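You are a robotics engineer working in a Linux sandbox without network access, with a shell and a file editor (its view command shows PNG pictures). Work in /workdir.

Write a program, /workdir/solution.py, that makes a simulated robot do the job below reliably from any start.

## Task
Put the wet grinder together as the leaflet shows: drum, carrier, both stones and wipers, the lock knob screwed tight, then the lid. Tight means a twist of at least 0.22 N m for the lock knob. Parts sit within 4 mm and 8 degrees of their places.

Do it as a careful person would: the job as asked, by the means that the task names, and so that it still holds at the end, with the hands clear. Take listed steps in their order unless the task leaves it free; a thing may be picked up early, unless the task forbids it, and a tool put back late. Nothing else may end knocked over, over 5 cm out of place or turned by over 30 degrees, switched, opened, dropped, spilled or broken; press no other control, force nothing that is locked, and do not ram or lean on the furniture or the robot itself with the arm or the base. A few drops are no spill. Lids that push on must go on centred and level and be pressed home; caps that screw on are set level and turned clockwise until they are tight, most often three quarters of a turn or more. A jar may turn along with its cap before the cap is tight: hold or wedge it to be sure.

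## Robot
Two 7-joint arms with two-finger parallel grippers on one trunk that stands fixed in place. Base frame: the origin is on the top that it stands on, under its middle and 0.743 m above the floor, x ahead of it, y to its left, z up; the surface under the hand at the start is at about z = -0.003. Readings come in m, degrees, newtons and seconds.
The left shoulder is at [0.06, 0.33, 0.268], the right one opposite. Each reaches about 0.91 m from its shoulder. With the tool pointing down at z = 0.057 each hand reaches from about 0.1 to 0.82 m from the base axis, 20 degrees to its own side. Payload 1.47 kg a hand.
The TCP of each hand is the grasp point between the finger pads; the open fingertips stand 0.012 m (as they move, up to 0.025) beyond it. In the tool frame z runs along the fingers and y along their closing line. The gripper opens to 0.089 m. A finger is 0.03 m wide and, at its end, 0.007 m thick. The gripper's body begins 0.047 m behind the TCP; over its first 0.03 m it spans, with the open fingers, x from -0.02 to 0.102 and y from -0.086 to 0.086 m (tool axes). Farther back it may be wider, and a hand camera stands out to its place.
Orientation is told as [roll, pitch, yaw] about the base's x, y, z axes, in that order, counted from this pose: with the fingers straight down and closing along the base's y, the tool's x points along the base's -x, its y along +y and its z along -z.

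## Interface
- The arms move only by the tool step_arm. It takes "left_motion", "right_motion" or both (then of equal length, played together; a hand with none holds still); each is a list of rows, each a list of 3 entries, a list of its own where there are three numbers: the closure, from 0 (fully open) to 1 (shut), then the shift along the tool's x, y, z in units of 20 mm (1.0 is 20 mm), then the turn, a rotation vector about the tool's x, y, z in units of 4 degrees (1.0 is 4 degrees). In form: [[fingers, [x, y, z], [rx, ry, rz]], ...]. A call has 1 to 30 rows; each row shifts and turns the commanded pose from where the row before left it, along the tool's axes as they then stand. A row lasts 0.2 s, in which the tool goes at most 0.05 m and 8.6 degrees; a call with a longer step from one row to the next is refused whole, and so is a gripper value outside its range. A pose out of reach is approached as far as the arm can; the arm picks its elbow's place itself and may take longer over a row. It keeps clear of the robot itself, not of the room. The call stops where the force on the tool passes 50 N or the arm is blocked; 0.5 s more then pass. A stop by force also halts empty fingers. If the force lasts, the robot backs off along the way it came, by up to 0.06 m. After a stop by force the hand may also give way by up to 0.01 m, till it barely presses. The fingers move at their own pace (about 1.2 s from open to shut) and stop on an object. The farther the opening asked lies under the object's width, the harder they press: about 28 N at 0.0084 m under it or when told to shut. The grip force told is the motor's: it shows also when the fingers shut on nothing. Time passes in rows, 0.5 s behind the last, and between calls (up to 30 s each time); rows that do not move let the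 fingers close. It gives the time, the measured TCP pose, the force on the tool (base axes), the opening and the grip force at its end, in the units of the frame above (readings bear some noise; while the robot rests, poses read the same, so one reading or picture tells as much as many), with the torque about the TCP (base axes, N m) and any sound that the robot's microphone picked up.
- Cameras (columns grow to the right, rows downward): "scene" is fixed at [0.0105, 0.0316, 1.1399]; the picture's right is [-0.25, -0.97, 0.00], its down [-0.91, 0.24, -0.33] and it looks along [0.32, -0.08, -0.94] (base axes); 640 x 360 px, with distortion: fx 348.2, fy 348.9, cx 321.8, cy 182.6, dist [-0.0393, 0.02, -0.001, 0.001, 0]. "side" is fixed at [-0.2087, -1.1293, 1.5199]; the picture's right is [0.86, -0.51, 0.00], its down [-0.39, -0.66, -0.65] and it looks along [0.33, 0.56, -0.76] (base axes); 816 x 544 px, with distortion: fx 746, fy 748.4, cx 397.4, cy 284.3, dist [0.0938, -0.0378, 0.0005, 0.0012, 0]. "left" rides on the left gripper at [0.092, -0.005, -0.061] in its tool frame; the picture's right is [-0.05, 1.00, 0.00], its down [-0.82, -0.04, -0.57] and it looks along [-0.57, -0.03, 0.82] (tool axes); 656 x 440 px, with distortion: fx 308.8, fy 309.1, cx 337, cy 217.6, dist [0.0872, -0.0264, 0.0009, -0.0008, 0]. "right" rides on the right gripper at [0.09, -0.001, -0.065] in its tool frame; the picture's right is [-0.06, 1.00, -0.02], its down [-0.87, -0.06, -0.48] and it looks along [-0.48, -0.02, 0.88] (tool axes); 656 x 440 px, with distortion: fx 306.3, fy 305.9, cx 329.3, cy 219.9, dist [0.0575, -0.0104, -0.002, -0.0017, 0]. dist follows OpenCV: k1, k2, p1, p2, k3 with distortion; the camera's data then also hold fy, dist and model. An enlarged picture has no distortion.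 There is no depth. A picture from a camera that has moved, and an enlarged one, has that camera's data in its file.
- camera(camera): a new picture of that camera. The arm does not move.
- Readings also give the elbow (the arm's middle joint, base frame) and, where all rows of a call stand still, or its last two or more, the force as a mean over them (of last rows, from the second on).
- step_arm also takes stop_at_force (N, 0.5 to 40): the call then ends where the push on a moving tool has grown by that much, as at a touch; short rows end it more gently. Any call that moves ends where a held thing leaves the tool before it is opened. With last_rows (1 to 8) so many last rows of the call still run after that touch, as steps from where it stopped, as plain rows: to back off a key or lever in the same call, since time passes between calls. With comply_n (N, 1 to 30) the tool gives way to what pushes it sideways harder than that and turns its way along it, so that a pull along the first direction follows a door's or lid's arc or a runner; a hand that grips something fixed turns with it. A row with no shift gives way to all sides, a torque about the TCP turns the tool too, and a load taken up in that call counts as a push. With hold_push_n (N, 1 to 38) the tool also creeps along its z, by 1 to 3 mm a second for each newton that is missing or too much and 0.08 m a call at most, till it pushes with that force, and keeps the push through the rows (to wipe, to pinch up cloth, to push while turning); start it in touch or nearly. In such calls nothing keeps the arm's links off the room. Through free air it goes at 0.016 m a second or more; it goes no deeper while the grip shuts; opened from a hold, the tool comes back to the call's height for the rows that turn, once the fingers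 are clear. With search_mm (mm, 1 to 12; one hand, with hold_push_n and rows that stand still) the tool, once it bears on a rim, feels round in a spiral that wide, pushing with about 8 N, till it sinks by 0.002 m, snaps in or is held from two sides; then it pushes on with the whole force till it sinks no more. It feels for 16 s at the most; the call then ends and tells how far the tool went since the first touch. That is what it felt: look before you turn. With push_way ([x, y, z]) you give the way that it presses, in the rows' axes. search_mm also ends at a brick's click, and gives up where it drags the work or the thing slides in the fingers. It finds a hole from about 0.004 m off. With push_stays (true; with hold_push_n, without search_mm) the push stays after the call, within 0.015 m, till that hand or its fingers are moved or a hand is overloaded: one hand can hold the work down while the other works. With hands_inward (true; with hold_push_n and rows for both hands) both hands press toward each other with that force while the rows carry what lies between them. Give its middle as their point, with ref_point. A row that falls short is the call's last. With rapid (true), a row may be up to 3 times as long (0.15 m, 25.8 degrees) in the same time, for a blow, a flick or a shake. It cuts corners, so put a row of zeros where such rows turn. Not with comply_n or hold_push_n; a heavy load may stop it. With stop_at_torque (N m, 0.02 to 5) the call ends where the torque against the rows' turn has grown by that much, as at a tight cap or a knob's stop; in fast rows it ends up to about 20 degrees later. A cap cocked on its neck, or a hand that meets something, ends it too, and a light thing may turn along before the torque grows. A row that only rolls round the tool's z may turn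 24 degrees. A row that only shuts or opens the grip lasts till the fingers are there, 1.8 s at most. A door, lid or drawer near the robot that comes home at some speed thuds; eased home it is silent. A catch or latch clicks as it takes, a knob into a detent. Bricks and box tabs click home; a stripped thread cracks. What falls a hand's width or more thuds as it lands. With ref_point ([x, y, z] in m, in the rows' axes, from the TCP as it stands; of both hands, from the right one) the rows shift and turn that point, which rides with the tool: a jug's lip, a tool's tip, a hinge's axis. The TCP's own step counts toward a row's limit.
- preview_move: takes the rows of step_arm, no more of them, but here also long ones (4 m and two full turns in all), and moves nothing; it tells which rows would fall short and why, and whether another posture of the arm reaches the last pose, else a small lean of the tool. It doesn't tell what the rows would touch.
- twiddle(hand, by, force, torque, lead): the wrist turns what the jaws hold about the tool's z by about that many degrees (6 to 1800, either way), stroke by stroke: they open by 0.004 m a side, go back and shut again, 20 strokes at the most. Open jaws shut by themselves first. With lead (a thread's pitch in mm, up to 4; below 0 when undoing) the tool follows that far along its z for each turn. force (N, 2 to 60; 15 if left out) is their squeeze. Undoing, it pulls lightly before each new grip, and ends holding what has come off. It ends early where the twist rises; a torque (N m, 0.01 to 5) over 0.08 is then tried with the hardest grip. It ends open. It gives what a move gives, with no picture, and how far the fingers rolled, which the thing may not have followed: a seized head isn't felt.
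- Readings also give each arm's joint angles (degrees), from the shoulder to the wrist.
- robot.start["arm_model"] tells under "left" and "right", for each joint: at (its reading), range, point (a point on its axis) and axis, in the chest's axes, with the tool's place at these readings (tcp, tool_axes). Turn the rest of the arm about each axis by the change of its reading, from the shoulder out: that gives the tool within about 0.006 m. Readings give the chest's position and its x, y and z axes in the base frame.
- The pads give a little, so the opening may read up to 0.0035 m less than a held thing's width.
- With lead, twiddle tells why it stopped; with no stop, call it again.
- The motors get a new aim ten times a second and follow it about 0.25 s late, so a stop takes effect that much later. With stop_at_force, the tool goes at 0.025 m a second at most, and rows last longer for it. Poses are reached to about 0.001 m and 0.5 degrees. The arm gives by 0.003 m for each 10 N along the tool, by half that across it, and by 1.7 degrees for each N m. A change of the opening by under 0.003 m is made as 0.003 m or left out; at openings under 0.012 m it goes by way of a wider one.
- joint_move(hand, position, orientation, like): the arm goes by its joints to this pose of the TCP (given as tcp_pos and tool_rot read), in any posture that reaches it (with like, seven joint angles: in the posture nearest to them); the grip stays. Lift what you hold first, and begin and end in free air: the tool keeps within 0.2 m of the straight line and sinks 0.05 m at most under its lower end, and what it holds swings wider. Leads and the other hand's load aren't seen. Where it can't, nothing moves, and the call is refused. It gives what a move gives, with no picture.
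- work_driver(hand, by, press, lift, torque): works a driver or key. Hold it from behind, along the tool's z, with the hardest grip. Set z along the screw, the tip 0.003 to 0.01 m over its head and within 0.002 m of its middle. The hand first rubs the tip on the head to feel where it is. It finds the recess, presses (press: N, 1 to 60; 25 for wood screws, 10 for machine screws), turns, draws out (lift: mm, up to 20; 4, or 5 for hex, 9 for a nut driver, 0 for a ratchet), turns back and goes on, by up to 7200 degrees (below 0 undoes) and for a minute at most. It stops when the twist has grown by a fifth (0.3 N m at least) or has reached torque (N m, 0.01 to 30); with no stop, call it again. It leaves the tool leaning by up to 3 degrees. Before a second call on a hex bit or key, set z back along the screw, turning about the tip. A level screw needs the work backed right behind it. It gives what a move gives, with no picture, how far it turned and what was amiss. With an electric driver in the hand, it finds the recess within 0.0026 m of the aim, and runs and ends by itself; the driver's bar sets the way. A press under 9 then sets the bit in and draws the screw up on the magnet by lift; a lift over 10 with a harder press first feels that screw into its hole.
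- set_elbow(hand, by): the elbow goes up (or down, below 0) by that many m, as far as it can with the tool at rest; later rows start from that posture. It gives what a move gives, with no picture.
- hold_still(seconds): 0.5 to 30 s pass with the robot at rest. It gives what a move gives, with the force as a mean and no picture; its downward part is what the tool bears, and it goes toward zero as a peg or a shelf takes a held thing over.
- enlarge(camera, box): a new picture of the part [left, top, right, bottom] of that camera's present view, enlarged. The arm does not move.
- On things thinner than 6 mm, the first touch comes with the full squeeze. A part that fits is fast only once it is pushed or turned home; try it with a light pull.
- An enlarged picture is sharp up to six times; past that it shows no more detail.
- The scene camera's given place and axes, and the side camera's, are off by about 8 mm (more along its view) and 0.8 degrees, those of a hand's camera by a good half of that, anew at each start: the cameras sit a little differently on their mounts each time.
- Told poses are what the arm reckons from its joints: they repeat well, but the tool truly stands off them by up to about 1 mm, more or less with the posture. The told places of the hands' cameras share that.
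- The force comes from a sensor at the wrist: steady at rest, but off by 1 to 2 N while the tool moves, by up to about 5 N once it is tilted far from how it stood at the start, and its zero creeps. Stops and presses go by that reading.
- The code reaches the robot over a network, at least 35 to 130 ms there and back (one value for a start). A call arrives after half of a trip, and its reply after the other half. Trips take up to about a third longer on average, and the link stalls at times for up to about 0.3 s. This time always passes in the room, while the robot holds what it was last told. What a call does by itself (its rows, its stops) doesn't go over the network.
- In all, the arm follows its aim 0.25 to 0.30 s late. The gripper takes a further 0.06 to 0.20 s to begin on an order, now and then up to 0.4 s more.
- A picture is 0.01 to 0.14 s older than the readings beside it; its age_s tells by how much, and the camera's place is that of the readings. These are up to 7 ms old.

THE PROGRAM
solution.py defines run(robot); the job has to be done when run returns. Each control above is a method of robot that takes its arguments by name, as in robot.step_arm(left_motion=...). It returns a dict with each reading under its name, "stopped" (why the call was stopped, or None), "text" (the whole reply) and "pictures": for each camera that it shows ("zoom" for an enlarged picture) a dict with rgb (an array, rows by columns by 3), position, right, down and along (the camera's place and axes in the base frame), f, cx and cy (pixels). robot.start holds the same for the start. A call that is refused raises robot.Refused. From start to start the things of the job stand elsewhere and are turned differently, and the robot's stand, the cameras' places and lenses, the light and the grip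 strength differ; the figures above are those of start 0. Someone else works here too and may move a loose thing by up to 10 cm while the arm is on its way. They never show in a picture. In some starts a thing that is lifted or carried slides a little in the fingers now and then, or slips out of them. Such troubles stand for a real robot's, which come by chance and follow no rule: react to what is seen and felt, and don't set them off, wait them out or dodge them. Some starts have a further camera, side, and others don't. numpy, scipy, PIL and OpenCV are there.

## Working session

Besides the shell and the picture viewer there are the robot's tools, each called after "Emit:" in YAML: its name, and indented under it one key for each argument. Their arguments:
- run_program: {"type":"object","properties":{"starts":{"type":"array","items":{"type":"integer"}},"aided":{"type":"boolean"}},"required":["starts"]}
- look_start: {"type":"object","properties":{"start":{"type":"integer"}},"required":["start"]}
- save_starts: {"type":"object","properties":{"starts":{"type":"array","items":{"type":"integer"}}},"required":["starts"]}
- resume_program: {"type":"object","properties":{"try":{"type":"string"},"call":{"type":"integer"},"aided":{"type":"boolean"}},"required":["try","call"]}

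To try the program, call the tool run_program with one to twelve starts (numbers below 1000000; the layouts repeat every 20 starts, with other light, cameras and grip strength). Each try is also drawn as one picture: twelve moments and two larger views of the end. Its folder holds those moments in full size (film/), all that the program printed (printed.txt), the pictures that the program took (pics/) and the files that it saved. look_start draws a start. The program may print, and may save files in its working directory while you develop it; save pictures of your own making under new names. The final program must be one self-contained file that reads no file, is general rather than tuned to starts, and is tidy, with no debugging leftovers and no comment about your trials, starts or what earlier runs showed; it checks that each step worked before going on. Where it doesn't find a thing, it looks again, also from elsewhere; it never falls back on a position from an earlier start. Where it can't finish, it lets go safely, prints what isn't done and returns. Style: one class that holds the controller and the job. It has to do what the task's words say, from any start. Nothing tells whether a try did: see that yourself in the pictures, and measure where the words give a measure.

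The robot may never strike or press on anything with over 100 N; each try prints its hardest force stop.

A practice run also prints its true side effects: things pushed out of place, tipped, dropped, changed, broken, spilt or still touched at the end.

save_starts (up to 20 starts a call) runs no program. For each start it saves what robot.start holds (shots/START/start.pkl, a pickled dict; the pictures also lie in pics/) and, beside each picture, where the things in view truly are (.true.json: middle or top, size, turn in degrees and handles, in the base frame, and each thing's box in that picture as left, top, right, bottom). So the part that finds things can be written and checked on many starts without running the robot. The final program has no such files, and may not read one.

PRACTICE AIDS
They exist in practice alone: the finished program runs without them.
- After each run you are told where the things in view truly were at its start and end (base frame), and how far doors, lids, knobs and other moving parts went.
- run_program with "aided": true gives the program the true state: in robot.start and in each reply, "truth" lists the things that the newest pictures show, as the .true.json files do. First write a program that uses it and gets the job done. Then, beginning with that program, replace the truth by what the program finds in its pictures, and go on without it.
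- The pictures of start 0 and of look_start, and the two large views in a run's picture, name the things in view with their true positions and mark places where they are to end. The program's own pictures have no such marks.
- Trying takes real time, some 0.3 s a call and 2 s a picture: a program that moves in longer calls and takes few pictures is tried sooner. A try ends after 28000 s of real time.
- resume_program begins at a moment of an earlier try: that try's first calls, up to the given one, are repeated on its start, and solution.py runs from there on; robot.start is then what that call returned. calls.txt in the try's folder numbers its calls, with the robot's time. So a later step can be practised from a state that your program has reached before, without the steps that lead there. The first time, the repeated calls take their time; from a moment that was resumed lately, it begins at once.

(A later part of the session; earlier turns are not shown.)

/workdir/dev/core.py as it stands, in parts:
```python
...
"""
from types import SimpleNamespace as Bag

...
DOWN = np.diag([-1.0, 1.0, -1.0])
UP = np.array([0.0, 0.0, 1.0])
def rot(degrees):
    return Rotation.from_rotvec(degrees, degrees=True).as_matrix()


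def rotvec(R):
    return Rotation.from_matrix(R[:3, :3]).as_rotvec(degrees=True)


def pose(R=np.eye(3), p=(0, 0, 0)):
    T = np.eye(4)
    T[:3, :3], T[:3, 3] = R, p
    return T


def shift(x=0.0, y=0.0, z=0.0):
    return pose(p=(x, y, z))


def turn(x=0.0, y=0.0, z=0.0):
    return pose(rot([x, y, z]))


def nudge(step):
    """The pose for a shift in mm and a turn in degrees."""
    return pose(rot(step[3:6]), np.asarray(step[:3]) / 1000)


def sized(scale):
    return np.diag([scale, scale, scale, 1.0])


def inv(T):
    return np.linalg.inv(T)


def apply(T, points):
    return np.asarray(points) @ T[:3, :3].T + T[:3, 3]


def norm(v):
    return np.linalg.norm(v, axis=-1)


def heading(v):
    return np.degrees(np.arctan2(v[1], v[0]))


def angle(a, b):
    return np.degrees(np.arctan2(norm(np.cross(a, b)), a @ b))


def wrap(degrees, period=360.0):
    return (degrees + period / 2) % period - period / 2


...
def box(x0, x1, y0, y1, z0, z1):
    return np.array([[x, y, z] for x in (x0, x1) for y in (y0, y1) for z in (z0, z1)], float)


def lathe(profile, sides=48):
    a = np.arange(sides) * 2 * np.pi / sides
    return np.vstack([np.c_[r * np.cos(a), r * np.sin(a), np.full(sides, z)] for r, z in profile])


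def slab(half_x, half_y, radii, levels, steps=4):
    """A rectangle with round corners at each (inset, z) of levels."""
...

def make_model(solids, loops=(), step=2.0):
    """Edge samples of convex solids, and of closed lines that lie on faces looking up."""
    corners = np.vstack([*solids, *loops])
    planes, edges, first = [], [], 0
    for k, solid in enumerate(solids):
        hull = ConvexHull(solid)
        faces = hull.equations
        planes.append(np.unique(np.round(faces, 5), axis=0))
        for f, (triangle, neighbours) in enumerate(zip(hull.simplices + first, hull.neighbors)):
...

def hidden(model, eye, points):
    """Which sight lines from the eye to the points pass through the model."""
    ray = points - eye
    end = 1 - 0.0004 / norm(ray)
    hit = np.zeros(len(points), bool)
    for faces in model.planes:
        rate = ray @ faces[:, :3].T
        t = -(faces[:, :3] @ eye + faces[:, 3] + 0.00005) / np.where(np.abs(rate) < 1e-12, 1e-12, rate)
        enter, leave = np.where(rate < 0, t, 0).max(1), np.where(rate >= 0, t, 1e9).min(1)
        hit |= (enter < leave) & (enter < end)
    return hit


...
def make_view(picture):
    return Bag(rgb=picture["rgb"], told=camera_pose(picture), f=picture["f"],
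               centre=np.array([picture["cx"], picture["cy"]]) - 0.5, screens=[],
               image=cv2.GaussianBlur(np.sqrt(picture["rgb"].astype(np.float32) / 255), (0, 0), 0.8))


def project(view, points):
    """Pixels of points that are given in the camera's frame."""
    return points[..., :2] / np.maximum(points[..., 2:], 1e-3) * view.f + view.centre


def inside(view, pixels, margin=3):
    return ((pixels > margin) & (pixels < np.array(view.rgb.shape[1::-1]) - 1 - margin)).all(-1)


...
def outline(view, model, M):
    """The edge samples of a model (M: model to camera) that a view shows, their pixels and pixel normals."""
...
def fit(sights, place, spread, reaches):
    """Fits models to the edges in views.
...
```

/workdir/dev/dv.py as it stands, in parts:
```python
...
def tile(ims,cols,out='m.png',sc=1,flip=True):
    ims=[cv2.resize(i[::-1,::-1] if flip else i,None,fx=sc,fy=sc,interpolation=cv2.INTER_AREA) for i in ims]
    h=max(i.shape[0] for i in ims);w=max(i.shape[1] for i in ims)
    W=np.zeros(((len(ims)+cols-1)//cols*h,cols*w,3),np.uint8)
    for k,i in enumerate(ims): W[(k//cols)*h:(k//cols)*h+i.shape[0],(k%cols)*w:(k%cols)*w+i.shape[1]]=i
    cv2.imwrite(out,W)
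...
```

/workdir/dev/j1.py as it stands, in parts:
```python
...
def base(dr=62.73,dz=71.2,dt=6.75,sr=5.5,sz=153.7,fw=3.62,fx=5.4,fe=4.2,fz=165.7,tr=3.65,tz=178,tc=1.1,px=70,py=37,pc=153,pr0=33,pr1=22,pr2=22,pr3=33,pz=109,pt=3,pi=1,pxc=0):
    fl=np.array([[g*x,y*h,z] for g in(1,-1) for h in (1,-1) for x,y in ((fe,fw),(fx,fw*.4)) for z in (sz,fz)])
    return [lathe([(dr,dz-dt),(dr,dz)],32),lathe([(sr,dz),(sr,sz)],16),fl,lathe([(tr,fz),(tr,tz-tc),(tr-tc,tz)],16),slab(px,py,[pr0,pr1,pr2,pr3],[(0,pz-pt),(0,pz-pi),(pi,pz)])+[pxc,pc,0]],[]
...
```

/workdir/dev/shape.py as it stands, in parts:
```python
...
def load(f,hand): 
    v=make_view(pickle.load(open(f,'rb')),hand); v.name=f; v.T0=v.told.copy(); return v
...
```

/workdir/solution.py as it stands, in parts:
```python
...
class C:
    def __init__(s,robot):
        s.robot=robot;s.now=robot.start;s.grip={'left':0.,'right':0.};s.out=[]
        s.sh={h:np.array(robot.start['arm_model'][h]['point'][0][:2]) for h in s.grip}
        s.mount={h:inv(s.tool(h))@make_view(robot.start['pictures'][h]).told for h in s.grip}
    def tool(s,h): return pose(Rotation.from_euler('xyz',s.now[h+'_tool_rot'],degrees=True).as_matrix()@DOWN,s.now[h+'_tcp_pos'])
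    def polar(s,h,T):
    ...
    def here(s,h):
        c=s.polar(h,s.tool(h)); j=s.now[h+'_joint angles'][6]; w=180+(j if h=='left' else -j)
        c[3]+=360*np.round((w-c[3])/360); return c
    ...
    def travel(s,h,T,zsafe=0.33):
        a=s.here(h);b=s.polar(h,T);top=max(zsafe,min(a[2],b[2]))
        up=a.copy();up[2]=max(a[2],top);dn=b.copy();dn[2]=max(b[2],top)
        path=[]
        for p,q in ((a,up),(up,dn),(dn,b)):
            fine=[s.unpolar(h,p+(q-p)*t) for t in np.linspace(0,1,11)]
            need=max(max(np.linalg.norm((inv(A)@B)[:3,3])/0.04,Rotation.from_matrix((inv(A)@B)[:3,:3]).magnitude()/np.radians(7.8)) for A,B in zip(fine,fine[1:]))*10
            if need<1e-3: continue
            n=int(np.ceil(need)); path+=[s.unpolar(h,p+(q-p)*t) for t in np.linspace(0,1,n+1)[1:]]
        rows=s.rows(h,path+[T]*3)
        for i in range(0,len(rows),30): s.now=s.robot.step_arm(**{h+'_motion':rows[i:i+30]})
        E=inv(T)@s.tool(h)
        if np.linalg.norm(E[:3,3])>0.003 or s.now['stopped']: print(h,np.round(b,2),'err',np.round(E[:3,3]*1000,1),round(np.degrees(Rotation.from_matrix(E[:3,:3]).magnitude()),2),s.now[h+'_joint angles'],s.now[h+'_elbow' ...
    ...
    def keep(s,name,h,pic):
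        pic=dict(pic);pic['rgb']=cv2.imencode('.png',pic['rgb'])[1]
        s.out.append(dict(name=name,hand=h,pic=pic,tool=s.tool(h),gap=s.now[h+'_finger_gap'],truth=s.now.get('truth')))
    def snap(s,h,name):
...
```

View /workdir/dev/m.png

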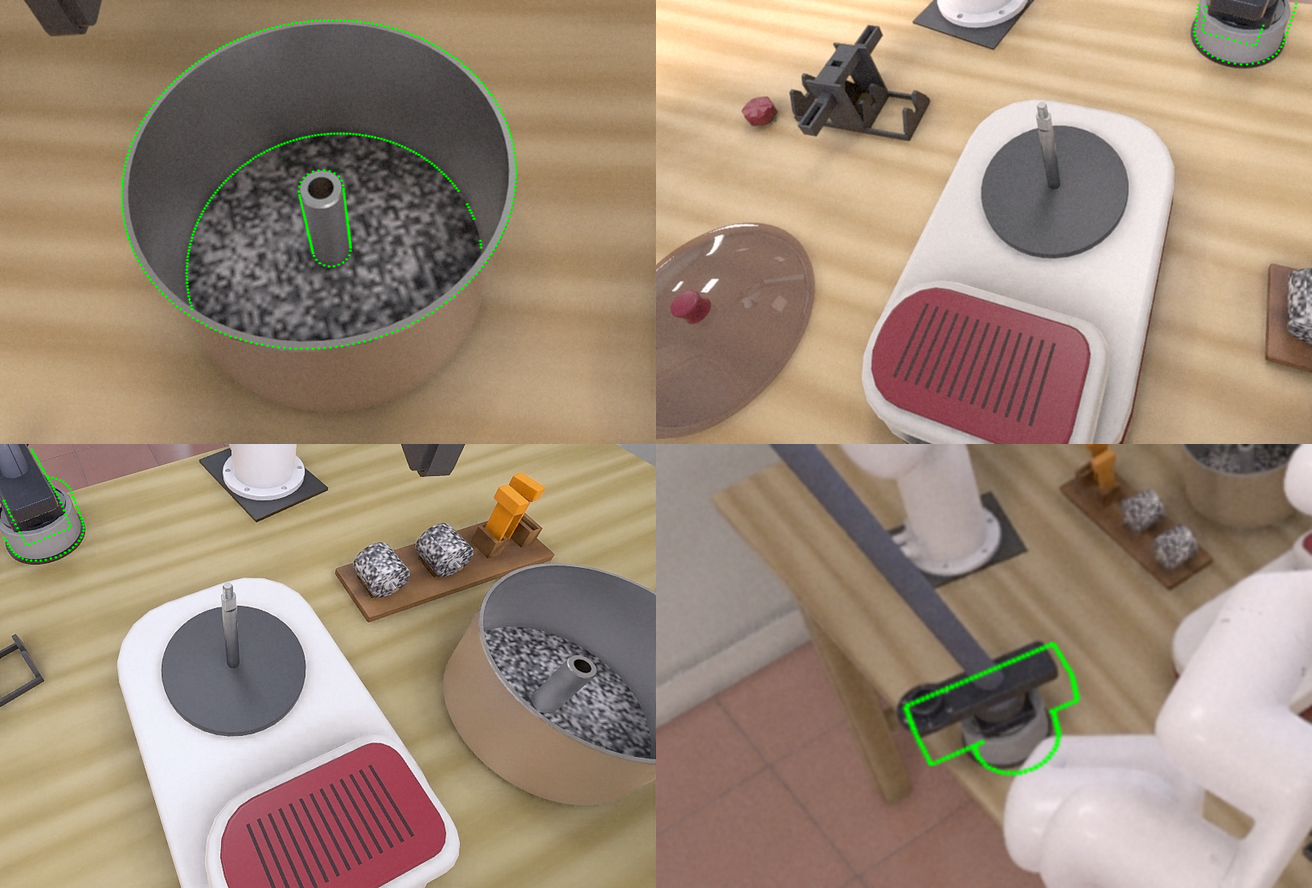

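```bash
cd /workdir/dev; python - <<'EOF'
s=open('core.py').read()
old=s[s.index('def make_model'):s.index('def hidden')]
new='''def extrude(outline_yz, x0, x1):
    return np.array([[x, y, z] for x in (x0, x1) for y, z in outline_yz], float)


def paired(solids):
    """The solids and their copies half a turn about z."""
    return [*solids, *(solid * [-1, -1, 1] for solid in solids)]


def make_model(solids, loops=(), bulk=(), step=2.0):
    """Edge samples and faces of convex solids.

    Loops are closed lines on faces that look up. Bulk takes room and hides things, but is not fitted.
    """
    parts = [*solids, *bulk]
    corners = np.vstack([*parts, *loops])
    planes, edges, first = [], [], 0
    for k, solid in enumerate(parts):
        hull = ConvexHull(solid)
        faces = hull.equations
        planes.append(np.unique(np.round(faces, 5), axis=0))
        for f, (triangle, neighbours) in enumerate(zip(hull.simplices + first, hull.neighbors)):
            for c, g in enumerate(neighbours):
                if g > f and faces[f, :3] @ faces[g, :3] < 0.9999:
                    edges.append((triangle[c - 1], triangle[c - 2], k, *faces[f, :3], *faces[g, :3]))
        first += len(solid)
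    for loop in loops:
        edges += [(first + c, first + (c + 1) % len(loop), -1, *UP, *UP) for c in range(len(loop))]
        first += len(loop)
    edges = np.array(edges)
    i, j, owner = edges[:, :3].astype(int).T
    length = norm(corners[j] - corners[i])
    count = np.maximum(1, np.round(length / np.where(owner < len(solids), step, 4))).astype(int)
    e = np.repeat(np.arange(len(edges)), count)
    t = np.concatenate([(np.arange(n) + 0.5) / n for n in count])[:, None]
    points = corners[i[e]] * (1 - t) + corners[j[e]] * t
    shown = owner[e] < len(solids)
    for k, faces in enumerate(planes):
        shown &= ((points @ faces[:, :3].T + faces[:, 3]).max(1) > 0.05) | (owner[e] == k) | (owner[e] < 0)
    e = e[shown]
    return Bag(points=points[shown] / 1000, along=(corners[j[e]] - corners[i[e]]) / length[e, None],
               n1=edges[e, 3:6], n2=edges[e, 6:9], drawn=owner[e] < 0,
               weight=np.minimum(1, length[e] / count[e] / step), cloud=points / 1000, corners=corners / 1000,
               solids=[s / 1000 for s in parts], planes=[faces * [1, 1, 1, 0.001] for faces in planes],
               bounds=np.array([[s.min(0), s.max(0)] for s in parts]) / 1000)


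def clearance(model, points, limit=0.02):
    """About how near the points come to the model, up to a limit; below zero inside."""
    points = points[((points > model.bounds.min((0, 1)) - limit) & (points < model.bounds.max((0, 1)) + limit)).all(1)]
    for faces, (low, high) in zip(model.planes, model.bounds if len(points) else ()):
        near = points[((points > low - limit) & (points < high + limit)).all(1)]
        if len(near):
            limit = min(limit, (near @ faces[:, :3].T + faces[:, 3]).max(1).min())
        if limit < 0:
            break
    return limit


'''
open('core.py','w').write(s.replace(old,new))
EOF
cat > shapes.py <<'EOF'


# ---------------------------------------------------------------- the parts and the robot

def base_model():
    flats = np.vstack([box(-x, x, -y, y, 153.5, 165.5) for x, y in ((3.95, 3.65), (5.35, 1.46))])
    panel = slab(68.16, 36.69, [32.7, 17.7, 17.7, 32.7], [(0, 106.6), (0, 108.65), (1.8, 110.45)]) + [0, 153.6, 0]
    return make_model(
        [lathe([(62.8, 64.3), (62.8, 71.3)], 32), lathe([(5.57, 71.3), (5.57, 153.5)], 16), flats,
         lathe([(3.68, 165.5), (3.68, 176.65), (2.33, 178)], 16), panel],
        bulk=[slab(99, 156, 50, [(0, 0), (0, 63)], 2) + [0, 57, 0],
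              slab(80, 49, 25, [(0, 63), (0, 98), (8, 105)], 2) + [0, 153.6, 0]], step=1.5)


def drum_model():
    wall = lathe([(87, 0), (87, 106), (88, 0), (89, 106)], 24).reshape(4, 24, 3)
    return make_model(
        [lathe([(11.05, 10.6), (11.05, 78.2)], 24)],
        [lathe([(89.23, 106.3)], 64), lathe([(86.28, 106.3)], 64), lathe([(85.47, 10.6)], 64),
         lathe([(6.44, 78.2)], 24)],
        [lathe([(86, 0), (86, 10.5)], 24), *(wall[:, [k - 1, k]].reshape(-1, 3) for k in range(24))])


def carrier_model():
    half = [box(-19.92, 19.92, 25.97, 29.43, 0, 79.53), box(-72.8, 72.8, 25.97, 29.43, 0, 7.5),
            box(-6.4, 6.4, 29.43, 42.1, 53, 66.4), box(-7.36, 7.36, 42.1, 74.42, 52.4, 67.06)]
    for x0, x1 in ((15.74, 20.28), (68.52, 73)):
        prong = extrude([(4.54, 0), (26.5, 0), (26.5, 13.7), (14.7, 35.5), (10.35, 35.5), (4.54, 26.4)], x0, x1)
        half += [prong, prong * [1, -1, 1], box(x0, x1, -4.54, 4.54, 0, 13.15)]
    hole = box(-6.04, 6.04, -4.19, 4.19, 79.53, 79.53)[[0, 2, 6, 4]]
    slot = box(-4.64, 4.64, 43.53, 73.19, 67.06, 67.06)[[0, 2, 6, 4]]
    return make_model([box(-11.97, 11.97, -25.97, 25.97, 67.5, 79.53), *paired(half)], [hole, *paired([slot])])


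def stone_model():
    roller = lathe([(22.26, -20.88), (23.08, -20.06), (23.08, 20.06), (22.26, 20.88)], 32)
    axle = lathe([(3.61, -30.35), (3.61, 30.35)], 16)
    return make_model([roller[:, [2, 0, 1]], axle[:, [2, 0, 1]]], step=1.5)


def wiper_model():
    head = slab(6.44, 16.64, 1.62, [(1.62, -17.2), (0, -15.6), (0, -1.62), (1.62, 0)], 2)
    return make_model([head, box(-1.81, 1.81, -12, 12, -83, -16)], step=1.5)


def knob_model():
    lobes = np.radians(np.arange(6) * 60)[:, None]
    rim = (11.74 * np.exp(1j * lobes) + 5.8 * np.exp(1j * (lobes + np.radians([-30, -15, 0, 15, 30])))).ravel()
    body = [np.c_[rim.real, rim.imag, np.full(len(rim), z)] for z in (6.86, 20.05)]
    return make_model([np.vstack([*body, lathe([(14.55, 21.93)], 24)])], bulk=[lathe([(9, 0), (9, 6.8)], 8)], step=1.0)


def lid_model():
    return make_model([lathe([(90.64, 8.5), (90.64, 9)], 64), lathe([(11.04, 26.2), (8.34, 30.1)], 24),
                       lathe([(8.34, 30.1), (11.35, 43.3), (10.73, 44.7)], 24)], step=1.5)


def fingertip(gap):
    """How far the fingertips stand beyond the TCP at an opening, both in mm."""
    return np.sqrt(55 ** 2 - (gap / 2 - 9) ** 2) - 29.7


@cache
def hand_model(gap):
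    """The gripper with its camera in the tool's frame, at an opening in mm."""
    y, tip = gap / 2, fingertip(gap)

    def plate(half, y0, y1, end, corner):
        return slab(half, 20, corner, [(0, y + y0), (0, y + y1)], 3)[:, [0, 2, 1]] + [0, 0, tip + end - 20]

    def link(outline_yz):
        swing = rot([-np.degrees(np.arcsin((y - 9) / 55)), 0, 0])
        return extrude(outline_yz, -1, 1) @ swing.T

    side = [plate(14.64, 0, 1.95, -1.28, 2.7), plate(15.9, 1.95, 6.9, 0, 3.8), plate(7.7, 6.9, 14, -10.3, 2)]
    links = [box(-16, 16, y - 0.1, y + 7, tip - 42, tip - 34),
             extrude(np.add([(7, -30), (14, -30), (33, -58), (27, -68), (4, -50)], [y, tip]), -8, 8),
             link([(-6, -5), (20, 5), (29, 44), (22, 55), (-6, 60)]) * [7, 1, 1] + [0, 35, -90.9],
             link([(-6, -5), (6, -5), (6, 61), (-6, 61)]) * [16, 1, 1] + [0, 20, -75.9]]
    body = [np.vstack([box(-24, 24, -30, 30, -60, -47), box(-30, 30, -50, 50, -100, -80), lathe([(40, -150)], 8)]),
            box(-57, -30, -18, 18, -121, -83), box(76, 113, -24, 24, -102, -60), box(30, 100, -16, 16, -150, -100),
            lathe([(48, -150), (48, -290)], 8)]
    return make_model(paired(side), bulk=[*paired(links), *body], step=1.0)


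def stand_model():
    """The camera pole and the feet of the arms, in the base frame."""
    feet = [lathe([(66, 0), (66, 20), (58, 200)], 12) + [60, y, 0] for y in (-330, 330)]
    return make_model([], bulk=[lathe([(55, 0), (55, 90)], 12), box(-120, 66, -30, 30, 80, 120),
                                box(-150, 24, -24, 24, 120, 600), *feet])
EOF
sed -i 's/^from types import SimpleNamespace as Bag/from functools import cache\nfrom types import SimpleNamespace as Bag/' core.py
cat > t1.py <<'EOF'
from dv import *
exec(open('shapes.py').read())
d='../runs/004_start0/';ims=[]
print(open('g_grip.py').read()[:900])
for f in (base_model,drum_model,carrier_model,stone_model,wiper_model,knob_model,lid_model,stand_model,lambda:hand_model(46)):
    m=f();print(len(m.points),len(m.cloud),len(m.planes))
print({k:v for k,v in pickle.load(open(d+'g0_pose.pkl','rb')).items() if 'tcp' in k or 'rot' in k or 'gap' in k})
EOF
python t1.py
```

```text
from shape import *
d='../runs/005_start0/'
ims=[]
for i in (0,1):
    v=load(d+'g%d.pkl'%i,None); p,R,gap=pickle.load(open(d+'g%d_pose.pkl'%i,'rb'))
    a=np.arange(-110,130,0.3)/1000; z=np.arange(-170,40,0.3)/1000
    A,Z=np.meshgrid(a,z); P=p+A[...,None]*R[:,1-i]+Z[...,None]*R[:,2]
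    im=sample((255*(v.rgb/255.)**0.5).astype(np.uint8),project(v,P))[...,::-1].copy()
    for t in range(-100,130,20):
        x=int((t+110)/.3); cv2.line(im,(x,0),(x,700),(0,255,255) if t==0 else (0,160,0),1); cv2.putText(im,str(t),(x,12),0,.4,(0,0,255))
    for t in range(-160,40,20):
        y=int((t+170)/.3); cv2.line(im,(0,y),(800,y),(0,255,255) if t==0 else (0,160,0),1); cv2.putText(im,str(t),(0,y),0,.4,(0,0,255))
    ims.append(im); print(gap,R.T@(v.T[:3,3]-p))
tile(ims,2,'m.png',1,False)

2620 3828 7
1656 5232 26
2024 2916 21
1536 1984 2
592 632 2
870 918 2
1288 1336 3
0 3244 5
894 3972 19Traceback (most recent call last):
  File "/workdir/dev/t1.py", line 7, in <module>
    print({k:v for k,v in pickle.load(open(d+'g0_pose.pkl','rb')).items() if 'tcp' in k or 'rot' in k or 'gap' in k})
                          ^^^^^^^^^^^^^^^^^^^^^^^^^^^^^^^^^^^^^^^^^^^^^
AttributeError: 'tuple' object has no attribute 'items'
```

```bash
cd /workdir/dev; cat > t1.py <<'EOF'
from dv import *
exec(open('shapes.py').read())
d='../runs/005_start0/';ims=[]
for i in (0,1):
    pic=pickle.load(open(d+'g%d.pkl'%i,'rb')); p,R,gap=pickle.load(open(d+'g%d_pose.pkl'%i,'rb'))
    if 'dist' in pic: pic['rgb']=cv2.undistort(pic['rgb'],np.array([[pic['f'],0,pic['cx']],[0,pic['f'],pic['cy']],[0,0,1]]),np.array(pic['dist']))
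    v=make_view(pic); m=hand_model(round(gap*1000)); C=v.told@nudge([-4.7,2.6,-5.2,0,0,0] if p[1]>v.told[1,3] else [-1.9,.4,-11.7,0,0,0]); M=inv(C)@pose(R,p)
    im=(255*(v.rgb/255.)**0.5).astype(np.uint8)[...,::-1].copy(); k=3 if 'dist' in pic else 1.5; im=cv2.resize(im,None,fx=k,fy=k)
    for s in m.solids:
        uv=project(v,apply(M,s))*k; cv2.polylines(im,[cv2.convexHull(uv.astype(np.int32))],True,(0,255,0),1,cv2.LINE_AA)
    ims.append(im); print(im.shape,gap)
tile(ims,2,flip=False)
EOF
python t1.py
```

```text
(537, 960, 3) 0.046
(537, 960, 3) 0.046
```

View /workdir/dev/m.png

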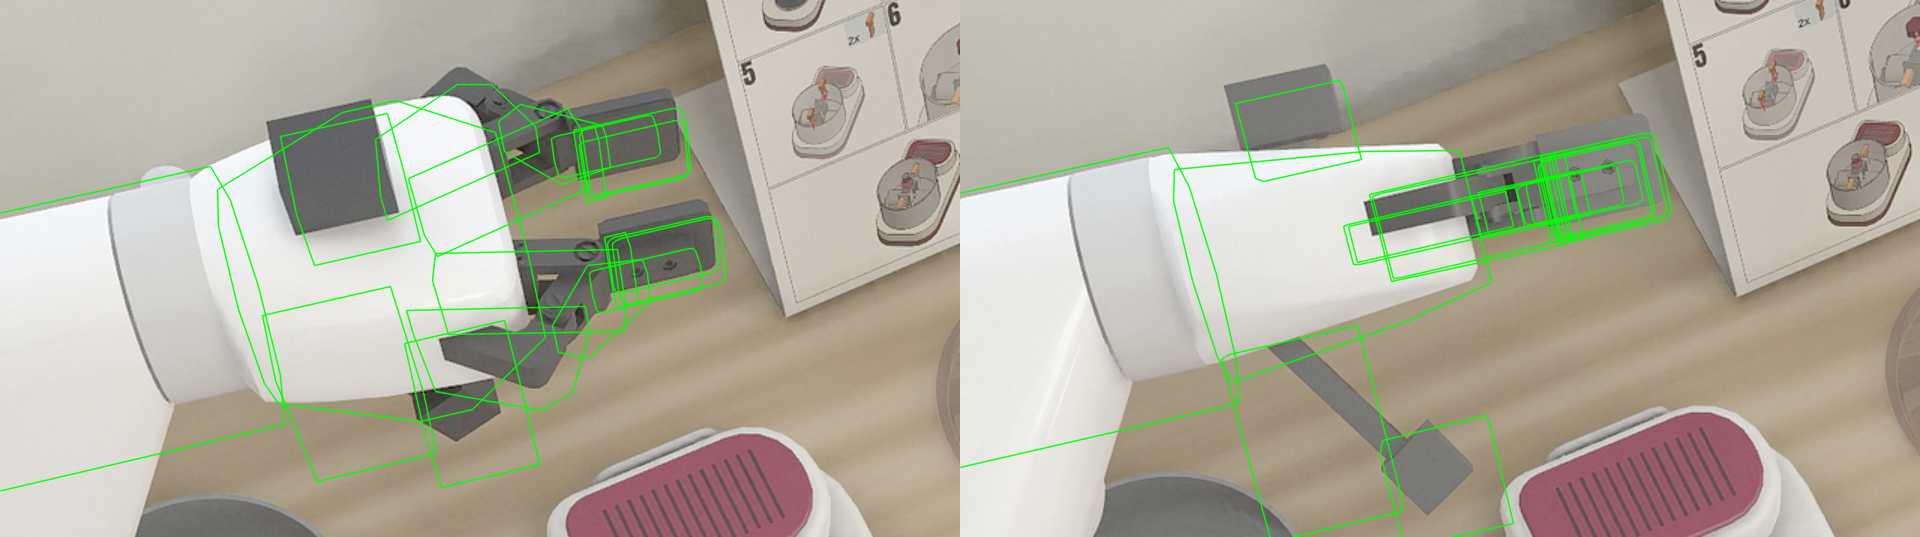

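```bash
cd /workdir/dev; sed -i 's/hit |= (enter < leave) & (enter < end)/hit |= (0 < enter) \& (enter < leave) \& (enter < end)/' core.py
cat > body.py <<'EOF'


# ---------------------------------------------------------------- the job

SIDES = {"left": 1, "right": -1}
ORDER = ("drum", "carrier", "stone", "stone", "wiper", "wiper", "knob", "lid")

# For each kind of part: its shape; what carries it in the end; its places on that (mm); how far above its
# place it first meets something; from how high it may be left to slide home; its symmetry about z (degrees).
KINDS = {
    "base": Bag(model=base_model(), period=360),
    "drum": Bag(model=drum_model(), host="base", seats=[(0, 0, 71.3)], entry=107, slack=0, period=0),
    "carrier": Bag(model=carrier_model(), host="base", seats=[(0, 0, 85.9)], entry=92, slack=0, period=180),
    "stone": Bag(model=stone_model(), host="carrier", seats=[(44.4, 0, 16.8), (-44.4, 0, 16.8)], entry=96,
                 slack=16, period=180),
    "wiper": Bag(model=wiper_model(), host="carrier", seats=[(0, 58.3, 84.3), (0, -58.3, 84.3)], entry=90,
                 slack=42, period=180),
    "knob": Bag(model=knob_model(), host="base", seats=[(0, 0, 165.5)], entry=13, slack=0, period=60),
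    "lid": Bag(model=lid_model(), host="drum", seats=[(0, 0, 97.8)], entry=9, slack=0, period=0),
}
STAND = stand_model()


def facing(yaw, lean=(0, 0, 0)):
    """The tool pointing down, turned by yaw and then leaned by a rotation vector."""
    return rot(lean) @ rot([0, 0, yaw]) @ DOWN


def align(a, b):
    """The smallest rotation that takes direction a to direction b."""
    axis = np.cross(a, b)
    return rot(axis / max(norm(axis), 1e-12) * angle(a, b))


def between(A, B, share):
    D = inv(A) @ B
    return A @ pose(rot(rotvec(D) * share), D[:3, 3] * share)


class Grinder:
    """Drives both arms and puts the grinder together."""

    def __init__(self, robot):
        self.robot = robot
        self.now = dict(robot.start)
        self.shoulder, self.mount, self.lens = {}, {}, {}
        for hand in SIDES:
            point = robot.start["arm_model"][hand]["point"][1]
            self.shoulder[hand] = np.add(robot.start["chest position"], point)
            self.lens[hand] = make_view(robot.start["pictures"][hand])
            self.mount[hand] = inv(self.tool(hand)) @ self.lens[hand].told
        self.error = {hand: np.eye(4) for hand in SIDES}
        self.closure = {hand: 0.0 for hand in SIDES}
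        self.scale, self.table = 1.08, -0.005
        self.things = []

    # ------------------------------------------------------------ readings

    def call(self, control, **arguments):
        reply = getattr(self.robot, control)(**arguments)
        self.now.update(reply)
        return reply

    def tool(self, hand):
        turned = Rotation.from_euler("xyz", self.now[hand + "_tool_rot"], degrees=True).as_matrix()
        return pose(turned @ DOWN, self.now[hand + "_tcp_pos"])

    def gap(self, hand):
        return self.now[hand + "_finger_gap"] * 1000

    def camera(self, hand):
        return self.tool(hand) @ self.mount[hand] @ self.error[hand]

    def mm(self, *lengths):
        """Metres on the actual set for nominal mm."""
        return np.squeeze(lengths) * self.scale / 1000

    def where(self, thing):
        return self.tool(thing.hand) @ thing.pose if thing.hand else thing.pose

    def corners(self, thing, T=None):
        return apply((self.where(thing) if T is None else T) @ sized(self.scale), KINDS[thing.kind].model.corners)

    def load(self, hand):
        return next((thing for thing in self.things if thing.hand == hand), None)

    def fitted(self, kind):
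        return [thing for thing in self.things if thing.kind == kind and thing.seat is not None]

    # ------------------------------------------------------------ motion

    def polar(self, hand, T):
        """A tool pose as radius, azimuth, height, yaw and leans, all as seen from the arm's foot."""
        out = T[:3, 3] - self.shoulder[hand]
        lean = align(UP, -T[:3, 2])
        yaw = heading((lean.T @ T[:3, :3] @ DOWN)[:, 0])
        leans = rot([0, 0, -heading(out)]) @ rotvec(lean)
        return np.array([norm(out[:2]), heading(out), T[2, 3], (yaw - heading(out)) % 360, *leans[:2]])

    def from_polar(self, hand, c):
        around = rot([0, 0, c[1]])
        return pose(facing(c[1] + c[3], around @ [*c[4:], 0]), self.shoulder[hand] * [1, 1, 0] + around @ [c[0], 0, c[2]])

    def polar_now(self, hand):
        """The present pose, its yaw counted the way the wrist is wound."""
        c = self.polar(hand, self.tool(hand))
        wound = 180 + SIDES[hand] * self.now[hand + "_joint angles"][6]
        c[3] = wound + wrap(c[3] - wound)
        return c

    def rows(self, hand, path):
        steps = [inv(A) @ B for A, B in zip([self.tool(hand), *path], path)]
        return [[self.closure[hand], list(D[:3, 3] / 0.02), list(rotvec(D) / 4)] for D in steps]

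    def play(self, hand, path, **options):
        """Runs the tool along a path of poses; tells why it was stopped, if it was."""
        rows = self.rows(hand, path)
        for first in range(0, len(rows), 30):
            stopped = self.call("step_arm", **{hand + "_motion": rows[first:first + 30]}, **options)["stopped"]
            if stopped:
                return stopped
        return None

    def move(self, hand, T, pace=0.02, **options):
        """A straight move at pace m a row."""
        start = self.tool(hand)
        D = inv(start) @ T
        count = int(max(norm(D[:3, 3]) / pace, norm(rotvec(D)) / 6)) + 1
        return self.play(hand, [between(start, T, k / count) for k in range(1, count + 1)] + [T] * 2, **options)

    def settle(self, hand, T):
        """Moves through free air till the tool reads as asked."""
        for _ in range(4):
            D = inv(self.tool(hand)) @ T
            if norm(D[:3, 3]) < 0.0002 and norm(rotvec(D)) < 0.12:
                return
            if self.move(hand, T):
                raise RuntimeError(f"the {hand} hand was stopped")
        if norm(self.tool(hand)[:3, 3] - T[:3, 3]) > 0.002:
            raise RuntimeError(f"the {hand} hand does not get there")

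    def grip(self, hand, gap):
        """Sets the opening in mm; 0 holds."""
        self.closure[hand] = float(np.clip(1 - gap / 88.8, 0, 1))
        self.play(hand, [self.tool(hand)])

    def cruise(self, T, thing=None, held=None):
        """The TCP height from which the hand and its load pass over everything."""
        points = hand_model(46).corners
        if thing:
            points = np.vstack([points, self.corners(thing, thing.pose if held is None else held)])
        tops = [self.corners(other)[:, 2].max() for other in self.things if not other.hand]
        return max([self.table + self.mm(178), *tops]) + 0.025 - (points @ T[2, :3]).min()

    def route(self, hand, a, T, height):
        """The corners of the way up, round the arm's foot and down, in polar form."""
        b = self.polar(hand, T)
        return [a, np.r_[a[:2], max(a[2], height), a[3:]], np.r_[b[:2], max(b[2], height), b[3:]], b]

    def travel(self, hand, T):
        """Goes to a pose over the top of everything, with the other arm out of the way."""
        self.make_room(hand)
        self.sweep(hand, T)

    def sweep(self, hand, T):
        height = max(self.cruise(end, self.load(hand)) for end in (self.tool(hand), T))
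        corners, path = self.route(hand, self.polar_now(hand), T, height), []
        for a, b in zip(corners, corners[1:]):
            marks = [self.from_polar(hand, a + (b - a) * k / 10) for k in range(11)]
            steps = [inv(A) @ B for A, B in zip(marks, marks[1:])]
            count = int(np.ceil(14 * max(max(norm(D[:3, 3]) / 0.04, norm(rotvec(D)) / 7.5) for D in steps) - 1e-3))
            eased = 0.5 - 0.5 * np.cos(np.linspace(0, np.pi, count + 1)[1:])
            path += [self.from_polar(hand, a + (b - a) * share) for share in eased]
        stopped = self.play(hand, path + [T] * 3)
        if stopped or norm(self.tool(hand)[:3, 3] - T[:3, 3]) > 0.015:
            raise RuntimeError(f"the {hand} hand did not arrive: {stopped or 'out of reach'}")

    def park(self, hand):
        T = self.from_polar(hand, [0.26, 50 * SIDES[hand], 0.4, 180 - 60 * SIDES[hand], 0, 0])
        if norm(self.tool(hand)[:3, 3] - T[:3, 3]) > 0.02:
            self.sweep(hand, T)

    def make_room(self, hand):
        self.park("left" if hand == "right" else "right")

    # ------------------------------------------------------------ reach and room

    def strain(self, hand, T):
        """How awkward a pose is for an arm; infinite where it is surely out of reach."""
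        out = T[:3, 3] - 0.247 * T[:3, 2] - self.shoulder[hand]
        across = out * [1, 1, 0] - T[:3, 2] * (out[:2] @ T[:2, 2])
        wrist = norm(out - 0.076 * across / norm(across))
        _, azimuth, _, yaw, sideways, _ = self.polar(hand, T)
        if not 0.115 < wrist < 0.65 or abs(yaw - 180) > 168 or abs(azimuth) > 125:
            return np.inf
        return (max(0, 0.17 - wrist) * 40 + max(0, wrist - 0.45) * 5 + max(0, wrist - 0.6) * 60
                + ((yaw - 180) / 170) ** 4 + abs(sideways) / 60)

    def reaches(self, hand, stops, height=0.0):
        """Whether the arm can go from stop to stop."""
        self.make_room(hand)
        here, path = self.polar_now(hand), []
        for T in stops:
            _, a, b, here = self.route(hand, here, T, max(height, self.cruise(T)))
            path += [self.from_polar(hand, a + (b - a) * k / 4) for k in range(5)] + [T]
        try:
            reply = self.robot.preview_move(**{hand + "_motion": self.rows(hand, path)})
        except self.robot.Refused:
            return False
        return "every row is in reach" in reply["text"]

    def room(self, T, gap, but=None):
        """How near the hand comes to anything at a pose, up to 10 mm."""
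        hand = hand_model(round(gap))
        least = min(0.01, apply(T, hand.corners)[:, 2].min() - self.table)
        others = [(KINDS[thing.kind].model, thing.pose @ sized(self.scale))
                  for thing in self.things if not thing.hand and thing is not but]
        for model, M in [(STAND, shift(z=self.table)), *others]:
            least = clearance(hand, apply(inv(T) @ M, model.cloud), least)
            least = clearance(model, apply(inv(M) @ T, hand.cloud), least)
            if least <= 0:
                break
        return least

    # ------------------------------------------------------------ seeing

    def viewpoint(self, hand, target, yaw, slant, distance):
        """The tool pose that shows a target from a distance, slant degrees off the vertical."""
        mount = self.mount[hand]
        ray = mount[:3, :3] @ rot([5, 0, 0]) @ UP
        pitch = rot([0, np.degrees(np.arctan2(-ray[0], ray[2])) - slant, 0])
        at = np.array(target, float)
        for _ in range(8):
            R = rot([0, 0, heading(at - self.shoulder[hand]) + yaw]) @ pitch @ DOWN
            T = pose(R, target - R @ (mount[:3, 3] + ray * distance))
            at = (at + T[:3, 3]) / 2
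        return T

    def look(self, hand, points=None):
        """A picture from a hand, enlarged round some points if they are given."""
        size = np.array(self.lens[hand].rgb.shape[1::-1])
        middle = half = size / 2
        if points is not None:
            pixels = np.clip(project(self.lens[hand], apply(inv(self.camera(hand)), points)), 0, size)
            half = half * np.clip((np.ptp(pixels, axis=0) * 1.08 / size).max() + 0.04, 1 / 6, 1)
            middle = np.clip((pixels.min(0) + pixels.max(0)) / 2, half, size - half)
        frame = [int(v) for v in (*(middle - half), *(middle + half))]
        view = make_view(self.call("enlarge", camera=hand, box=frame)["pictures"]["zoom"])
        view.hand, view.gap, view.tool = hand, self.gap(hand), view.told @ inv(self.mount[hand])
        return view

    def eye(self, view):
        return view.told @ self.error[view.hand]

    def screen(self, view, thing):
        """Notes in a view what may hide the thing."""
        eye = self.eye(view)
        view.screens = [(hand_model(round(view.gap)), inv(view.tool) @ eye)]
        view.screens += [(KINDS[other.kind].model, inv(self.where(other) @ sized(self.scale)) @ eye)
                         for other in self.things if other is not thing]

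    def refine(self, thing, views, T, spread, reaches):
        """Fits a thing to views, starting at pose T; gives the pose and how well the outline agrees."""
        for view in views:
            self.screen(view, thing)
        cameras, size = [inv(self.eye(view)) for view in views], sized(self.scale)
        x, shares = fit([(view, KINDS[thing.kind].model) for view in views],
                        lambda x: [camera @ T @ nudge(x) @ size for camera in cameras], spread, reaches)
        return T @ nudge(x), shares.mean()

    def calibrate(self, base):
        """Measures the cameras' mounting, the set's size and the table's height on the fingers and the base."""
        fingers, views = [], []
        for hand, side in SIDES.items():
            target = base.pose[:3, 3] + self.mm(0, 0, 120)
            for yaw, slant, distance in ((145, 50, 0.26), (80, 10, 0.4), (10, 14, 0.27), (-70, 35, 0.4),
                                         (-130, 48, 0.27)):
                T = self.viewpoint(hand, target, 180 - side * yaw, slant, distance)
                if self.strain(hand, T) < np.inf and self.reaches(hand, [T]):
                    self.travel(hand, T)
                    shown = KINDS["base"].model.solids[:5 if distance > 0.3 else 4]
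                    views.append(self.look(hand, apply(base.pose @ sized(self.scale), np.vstack(shown))))
                    self.screen(views[-1], base)
                    if distance > 0.3:
                        fingers += [self.look(hand, apply(self.tool(hand), box(-20, 20, 38 * k, 60 * k, -22, 20) / 1000))
                                    for k in (1, -1)]
        start = base.pose @ sized(self.scale)

        def unpack(x):
            errors = {"left": nudge(x[:6]), "right": nudge(x[6:12])}
            return errors, start @ nudge([*x[12:15], 0, 0, x[15]]) @ sized(1 + x[16] / 100)

        def place(x):
            errors, T = unpack(x)
            cameras = {hand: inv(self.mount[hand] @ errors[hand]) for hand in SIDES}
            return ([cameras[view.hand] @ inv(view.tool @ nudge(x[17 + 6 * k:])) @ T for k, view in enumerate(views)]
                    + [cameras[view.hand] for view in fingers])

        sights = [(view, KINDS["base"].model) for view in views] + [(view, hand_model(88.8)) for view in fingers]
        spread = [4, 4, 6, 0.4, 0.4, 0.4] * 2 + [10, 10, 6, 4, 5] + [0.25, 0.25, 0.25, 0.03, 0.03, 0.03] * len(views)
        x, shares = fit(sights, place, spread, (14, 12, 10, 8, 6, 4, 3, 2, 1.5, 1, 0.7, 0.5, 0.5))
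        self.error, T = unpack(x)
        self.scale = norm(T[:3, 0])
        base.pose, self.table = T @ sized(1 / self.scale), T[2, 3]
        note("calibrated", x[:17], self.scale, base.pose[:3, 3] * 1000, shares)

    # ------------------------------------------------------------ planning

    def grasps(self, thing):
        """Ways to hold a thing: the tool's pose in its frame, the width in mm and a cost."""
        leans = (0, 12, -12, 25, -25)
        height, depth, ways = {
            "drum": (70, 14, [(yaw, lean, 0, 22.1, 0) for yaw in range(0, 360, 30) for lean in leans[:3]]),
            "carrier": (73.5, 7.5, [(yaw, lean, 0, 24, 0) for yaw in (90, 270) for lean in (0, 9, -9)]),
            "stone": (0, 4.5, [(yaw, lean, roll, 46.2, abs(lean) / 10) for yaw in (0, 180) for lean in (0, 6, -6, 15, -15)
                               for roll in (0, 10, -10, 20, -20)]),
            "wiper": (-8, 7, [(yaw, lean, 0, 12.9 if yaw % 180 else 33.3, 0 if yaw % 180 else 3)
                              for yaw in range(0, 360, 90) for lean in leans]),
            "knob": (14.5, 7, [(yaw, lean, 0, 32, 0) for yaw in range(0, 360, 60) for lean in leans]),
            "lid": (41, 9, [(yaw, lean, 0, 22.7, 0) for yaw in range(0, 360, 30) for lean in leans[:3]]),
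        }[thing.kind]
        for yaw, lean, roll, width, cost in ways:
            width *= self.scale
            reach = self.mm(depth) * (1 - abs(lean) / 60) - fingertip(width) / 1000
            G = pose(facing(yaw), self.mm(0, 0, height)) @ turn(x=roll) @ turn(y=lean) @ shift(z=reach)
            yield Bag(pose=G, width=width, lean=lean, cost=cost + abs(lean) / 10 + abs(roll) / 20)

    def seats(self, kind):
        """The free places for a kind of part, by number."""
        host = self.fitted(KINDS[kind].host)[0]
        taken = [thing.seat for thing in self.fitted(kind)]
        level = pose(rot([0, 0, heading(host.pose[:3, 0])]))
        return {number: pose(level[:3, :3], apply(host.pose, self.mm(*spot)))
                for number, spot in enumerate(KINDS[kind].seats) if number not in taken}

    def seating(self, kind, held, goal, near=None):
        """The tool pose that brings a part to a goal; held is the part's pose in the tool's frame.

        Where the part is round, the hand stays upright (stones) or keeps the yaw of the pose near.
        """
        T = goal @ inv(held)
        if kind == "stone":
            down = inv(goal)[:3, :3] @ T[:3, 2]
            return goal @ turn(x=-heading([-down[2], down[1]])) @ inv(held)
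        if near is not None and kind in ("drum", "lid", "knob"):
            return goal @ turn(z=wrap(heading(near[:3, 1]) - heading(T[:3, 1]))) @ inv(held)
        return T

    def lowest(self, thing, T, width):
        """How far above pose T the hand has room to let go of a thing; None if that is too high."""
        for lift in np.arange(0, self.mm(KINDS[thing.kind].slack) + 1e-4, 0.001):
            if all(self.room(shift(z=lift + more) @ T, width + 4, thing) > 0.001 for more in (0, 0.01, 0.03)):
                return lift
        return None

    def puts(self, hand, thing, grasp, held, goals):
        """The ways to bring a held thing to one of the goals, the easiest first."""
        period, found = KINDS[thing.kind].period, []
        for seat, goal in goals.items():
            for yaw in range(0, 360, 180 if period == 180 else 30):
                T = self.seating(thing.kind, held, goal @ turn(z=yaw))
                top = shift(z=max(0, self.cruise(T, thing, held) - T[2, 3])) @ T
                cost = max(self.strain(hand, T), self.strain(hand, top))
                if cost < np.inf:
                    found.append(Bag(cost=cost, seat=seat, yaw=yaw, tool=T, height=top[2, 3]))
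        return sorted(found, key=lambda put: put.cost)

    def plan(self, thing, goals, upright=False):
        """Chooses the hand, the grasp and the way to put a thing at one of the goals."""
        ways = []
        for grasp in self.grasps(thing):
            for hand in SIDES:
                T = thing.pose @ grasp.pose
                cost = grasp.cost + max(self.strain(hand, T), self.strain(hand, self.hover(T)))
                cost += 10 * max(0, norm(apply(T, [0.1, 0, -0.08])[:2] - self.shoulder[hand][:2]) - 0.5)
                if cost < np.inf and not (upright and grasp.lean):
                    ways += [Bag(cost=cost + put.cost, hand=hand, grasp=grasp, put=put, checked=False)
                             for put in self.puts(hand, thing, grasp, inv(grasp.pose), goals)[:4]]
        asked = 0
        while ways and asked < 25:
            way = ways.pop(int(np.argmin([way.cost for way in ways])))
            grasp, T = way.grasp, thing.pose @ way.grasp.pose
            if way.checked:
                asked += 1
                if self.reaches(way.hand, [self.hover(T), T], way.put.height) and self.reaches(way.hand, [way.put.tool], way.put.height):
                    return way
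                continue
            if not hasattr(grasp, "room"):
                grasp.room, grasp.gap = max((min(self.room(step, gap) for step in self.approach(T)), gap)
                                            for gap in (grasp.width + 16, grasp.width + 8))
            lift = self.lowest(thing, way.put.tool, grasp.width) if grasp.room > 0.001 else None
            if lift is not None:
                way.cost += max(0, 0.005 - grasp.room) * 500 + lift * 100
                way.checked = True
                ways.append(way)
        return None

    def hover(self, T):
        return T @ shift(z=-0.06)

    def approach(self, T):
        return ([T @ shift(z=-back) for back in (0, 0.008, 0.02, 0.04)]
                + [shift(z=up) @ self.hover(T) for up in (0, 0.04, 0.08)] + [shift(z=up) @ T for up in (0.02, 0.05)])

    # ------------------------------------------------------------ handling

    def pick(self, thing, way):
        hand, grasp = way.hand, way.grasp
        self.travel(hand, self.hover(thing.pose @ grasp.pose))
        self.grip(hand, grasp.gap + 14)
        view = self.look(hand, self.corners(thing))
        T, share = self.refine(thing, [view], thing.pose, [3, 3, 0.5, 0.1, 1.5 if thing.kind == "stone" else 0.1, 3], (5, 4, 3, 2, 1.5, 1, 0.7))
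        show(self, view, thing, T, "pick", share)
        thing.pose = T
        T = thing.pose @ grasp.pose
        self.grip(hand, grasp.gap)
        self.settle(hand, T @ shift(z=-0.035))
        if self.move(hand, T, 0.003, stop_at_force=5):
            raise RuntimeError(f"the fingers met something on the way to the {thing.kind}")
        self.grip(hand, 0)
        self.play(hand, [self.tool(hand)] * 2)
        note("grip", self.gap(hand), grasp.width, self.now[hand + "_gripper_force"], self.now[hand + "_contact_force"])
        if abs(self.gap(hand) + 1.5 - grasp.width) > 3.5:
            raise RuntimeError(f"the {thing.kind} is not in the fingers")
        thing.hand, thing.pose, thing.width = hand, inv(self.tool(hand)) @ thing.pose, grasp.width
        self.move(hand, shift(z=0.04) @ self.tool(hand), 0.008)
        note("lifted", self.gap(hand), self.now[hand + "_contact_force"])

    def check_hold(self, thing):
        """Measures how the thing lies in the fingers."""
        hand = thing.hand
        if self.gap(hand) < thing.width / 2:
            raise RuntimeError(f"the {thing.kind} slipped out")
        view = self.look(hand, self.corners(thing))
        self.screen(view, thing)
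        camera, size = inv(self.mount[hand] @ self.error[hand]), sized(self.scale)
        x, shares = fit([(view, KINDS[thing.kind].model)], lambda x: [camera @ nudge(x) @ thing.pose @ size],
                        [3, 0.3, 3, 0.5, 4, 0.5], (5, 4, 3, 2, 1.5, 1, 0.7))
        thing.pose = nudge(x) @ thing.pose
        show(self, view, thing, self.where(thing), "hold", shares[0], x)

    def put(self, thing, put):
        hand, kind = thing.hand, KINDS[thing.kind]
        goal = self.seats(thing.kind)[put.seat] @ turn(z=put.yaw)
        above = shift(z=self.mm(kind.entry) + 0.012)
        self.travel(hand, above @ put.tool)
        self.check_hold(thing)
        T = self.seating(thing.kind, thing.pose, goal, put.tool)
        lift = self.lowest(thing, T, thing.width) or 0
        self.settle(hand, above @ T)
        stopped = self.move(hand, shift(z=lift if lift else -0.003) @ T, 0.002, stop_at_force=6)
        note("lowered", thing.kind, lift, stopped, (inv(goal) @ self.where(thing))[:3, 3] * 1000, self.now[hand + "_contact_force"], self.now[hand + "_moment"])
        if thing.kind == "knob":
            for _ in range(3):
                reply = self.call("twiddle", hand=hand, by=1080, lead=1.25, torque=0.3)
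                note(reply["text"])
        if thing.kind == "lid":
            note(self.call("step_arm", **{hand + "_motion": self.rows(hand, [self.tool(hand)] * 6)}, hold_push_n=15)["text"])
        thing.pose, thing.hand, thing.seat = goal, None, put.seat
        self.grip(hand, thing.width + 4)
        note(self.now["text"][-200:])
        self.move(hand, shift(z=0.03) @ self.tool(hand), 0.005)
        self.move(hand, shift(z=0.05) @ self.tool(hand))
        self.grip(hand, 88.8)
        view = self.look(hand, self.corners(thing))
        T, share = self.refine(thing, [view], goal, [2, 2, 2, 1, 1, 2], (3, 2, 1.5, 1, 0.7))
        show(self, view, thing, T, "placed", share)

    def run(self):
        for hand in SIDES:
            self.park(hand)
        self.survey()
        for kind in ORDER:
            loose = [thing for thing in self.things if thing.kind == kind and thing.seat is None]
            ways = [(self.plan(thing, self.seats(kind), kind == "knob"), thing) for thing in loose]
            way, thing = min((pair for pair in ways if pair[0]), key=lambda pair: pair[0].cost)
            note("plan", kind, way.hand, way.cost, way.grasp.lean, way.grasp.room, self.polar(way.hand, thing.pose @ way.grasp.pose), self.polar(way.hand, way.put.tool))
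            self.pick(thing, way)
            self.put(thing, way.put)
        for hand in SIDES:
            self.park(hand)


def run(robot):
    Grinder(robot).run()
EOF
cat > tail0.py <<'EOF'


# ---- dev tail
import pickle,time
np.set_printoptions(suppress=True,linewidth=200,precision=2)
NAMES={'base':'wet grinder base','drum':'grinder drum','carrier':'roller carrier','stone':'roller stone','wiper':'batter wiper','knob':'lock knob','lid':'grinder lid'}
COUNT=[0,0]
def note(*a): print('[%d]'%COUNT[1],*[round(float(x),4) if isinstance(x,(float,np.floating)) else x for x in a],flush=True)
def show(g,view,thing,T,tag,share,x=None):
    im=(255*(view.rgb/255.)**0.7).astype(np.uint8)[...,::-1].copy()
    for p in outline(view,KINDS[thing.kind].model,inv(g.eye(view))@T@sized(g.scale))[1]: cv2.circle(im,(int(p[0]*16),int(p[1]*16)),10,(0,255,0),-1,cv2.LINE_AA,4)
    im=im[::-1,::-1].copy(); cv2.putText(im,'%s %s %.2f'%(tag,thing.kind,share),(5,22),0,.8,(0,255,255),2)
    cv2.imwrite('v%02d_%s_%s.jpg'%(COUNT[0],tag,thing.kind),im); COUNT[0]+=1
    D=inv(g.where(thing))@T
    note(tag,thing.kind,'share',share,np.r_[D[:3,3]*1000,rotvec(D)] if x is None else x)
_call=Grinder.call
def call(self,control,**k):
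    COUNT[1]+=1; return _call(self,control,**k)
Grinder.call=call
def survey(self):
    seen={}
    def take():
        for t in self.now.get('truth',[]):
            L=seen.setdefault(t['name'],[])
            if not any(norm(np.subtract(t['centre'],u['centre']))<0.01 for u in L): L.append(t)
    take(); self.call('camera',camera='scene'); take()
    t=seen[NAMES['base']][0]; self.scale=t['size'][1]/.312; self.table=t['foot_top_z'][0]
    for kind,name in NAMES.items():
        for t in seen[name]:
            T=pose(rot([0,0,t['yaw']]),[*t['centre'][:2],{'stone':t['centre'][2],'wiper':t['foot_top_z'][1]}.get(kind,self.table)])
            if kind=='base': T=T@shift(y=-self.mm(56.9))
            self.things.append(Bag(kind=kind,pose=T,hand=None,seat=0 if kind=='base' else None))
    self.calibrate(self.things[0])
Grinder.survey=survey
EOF
cat core.py shapes.py body.py tail0.py > ../solution.py; cd ..; time python -c "import solution"
```

```text
real	0m0.415s
user	0m0.552s
sys	0m0.063s
```

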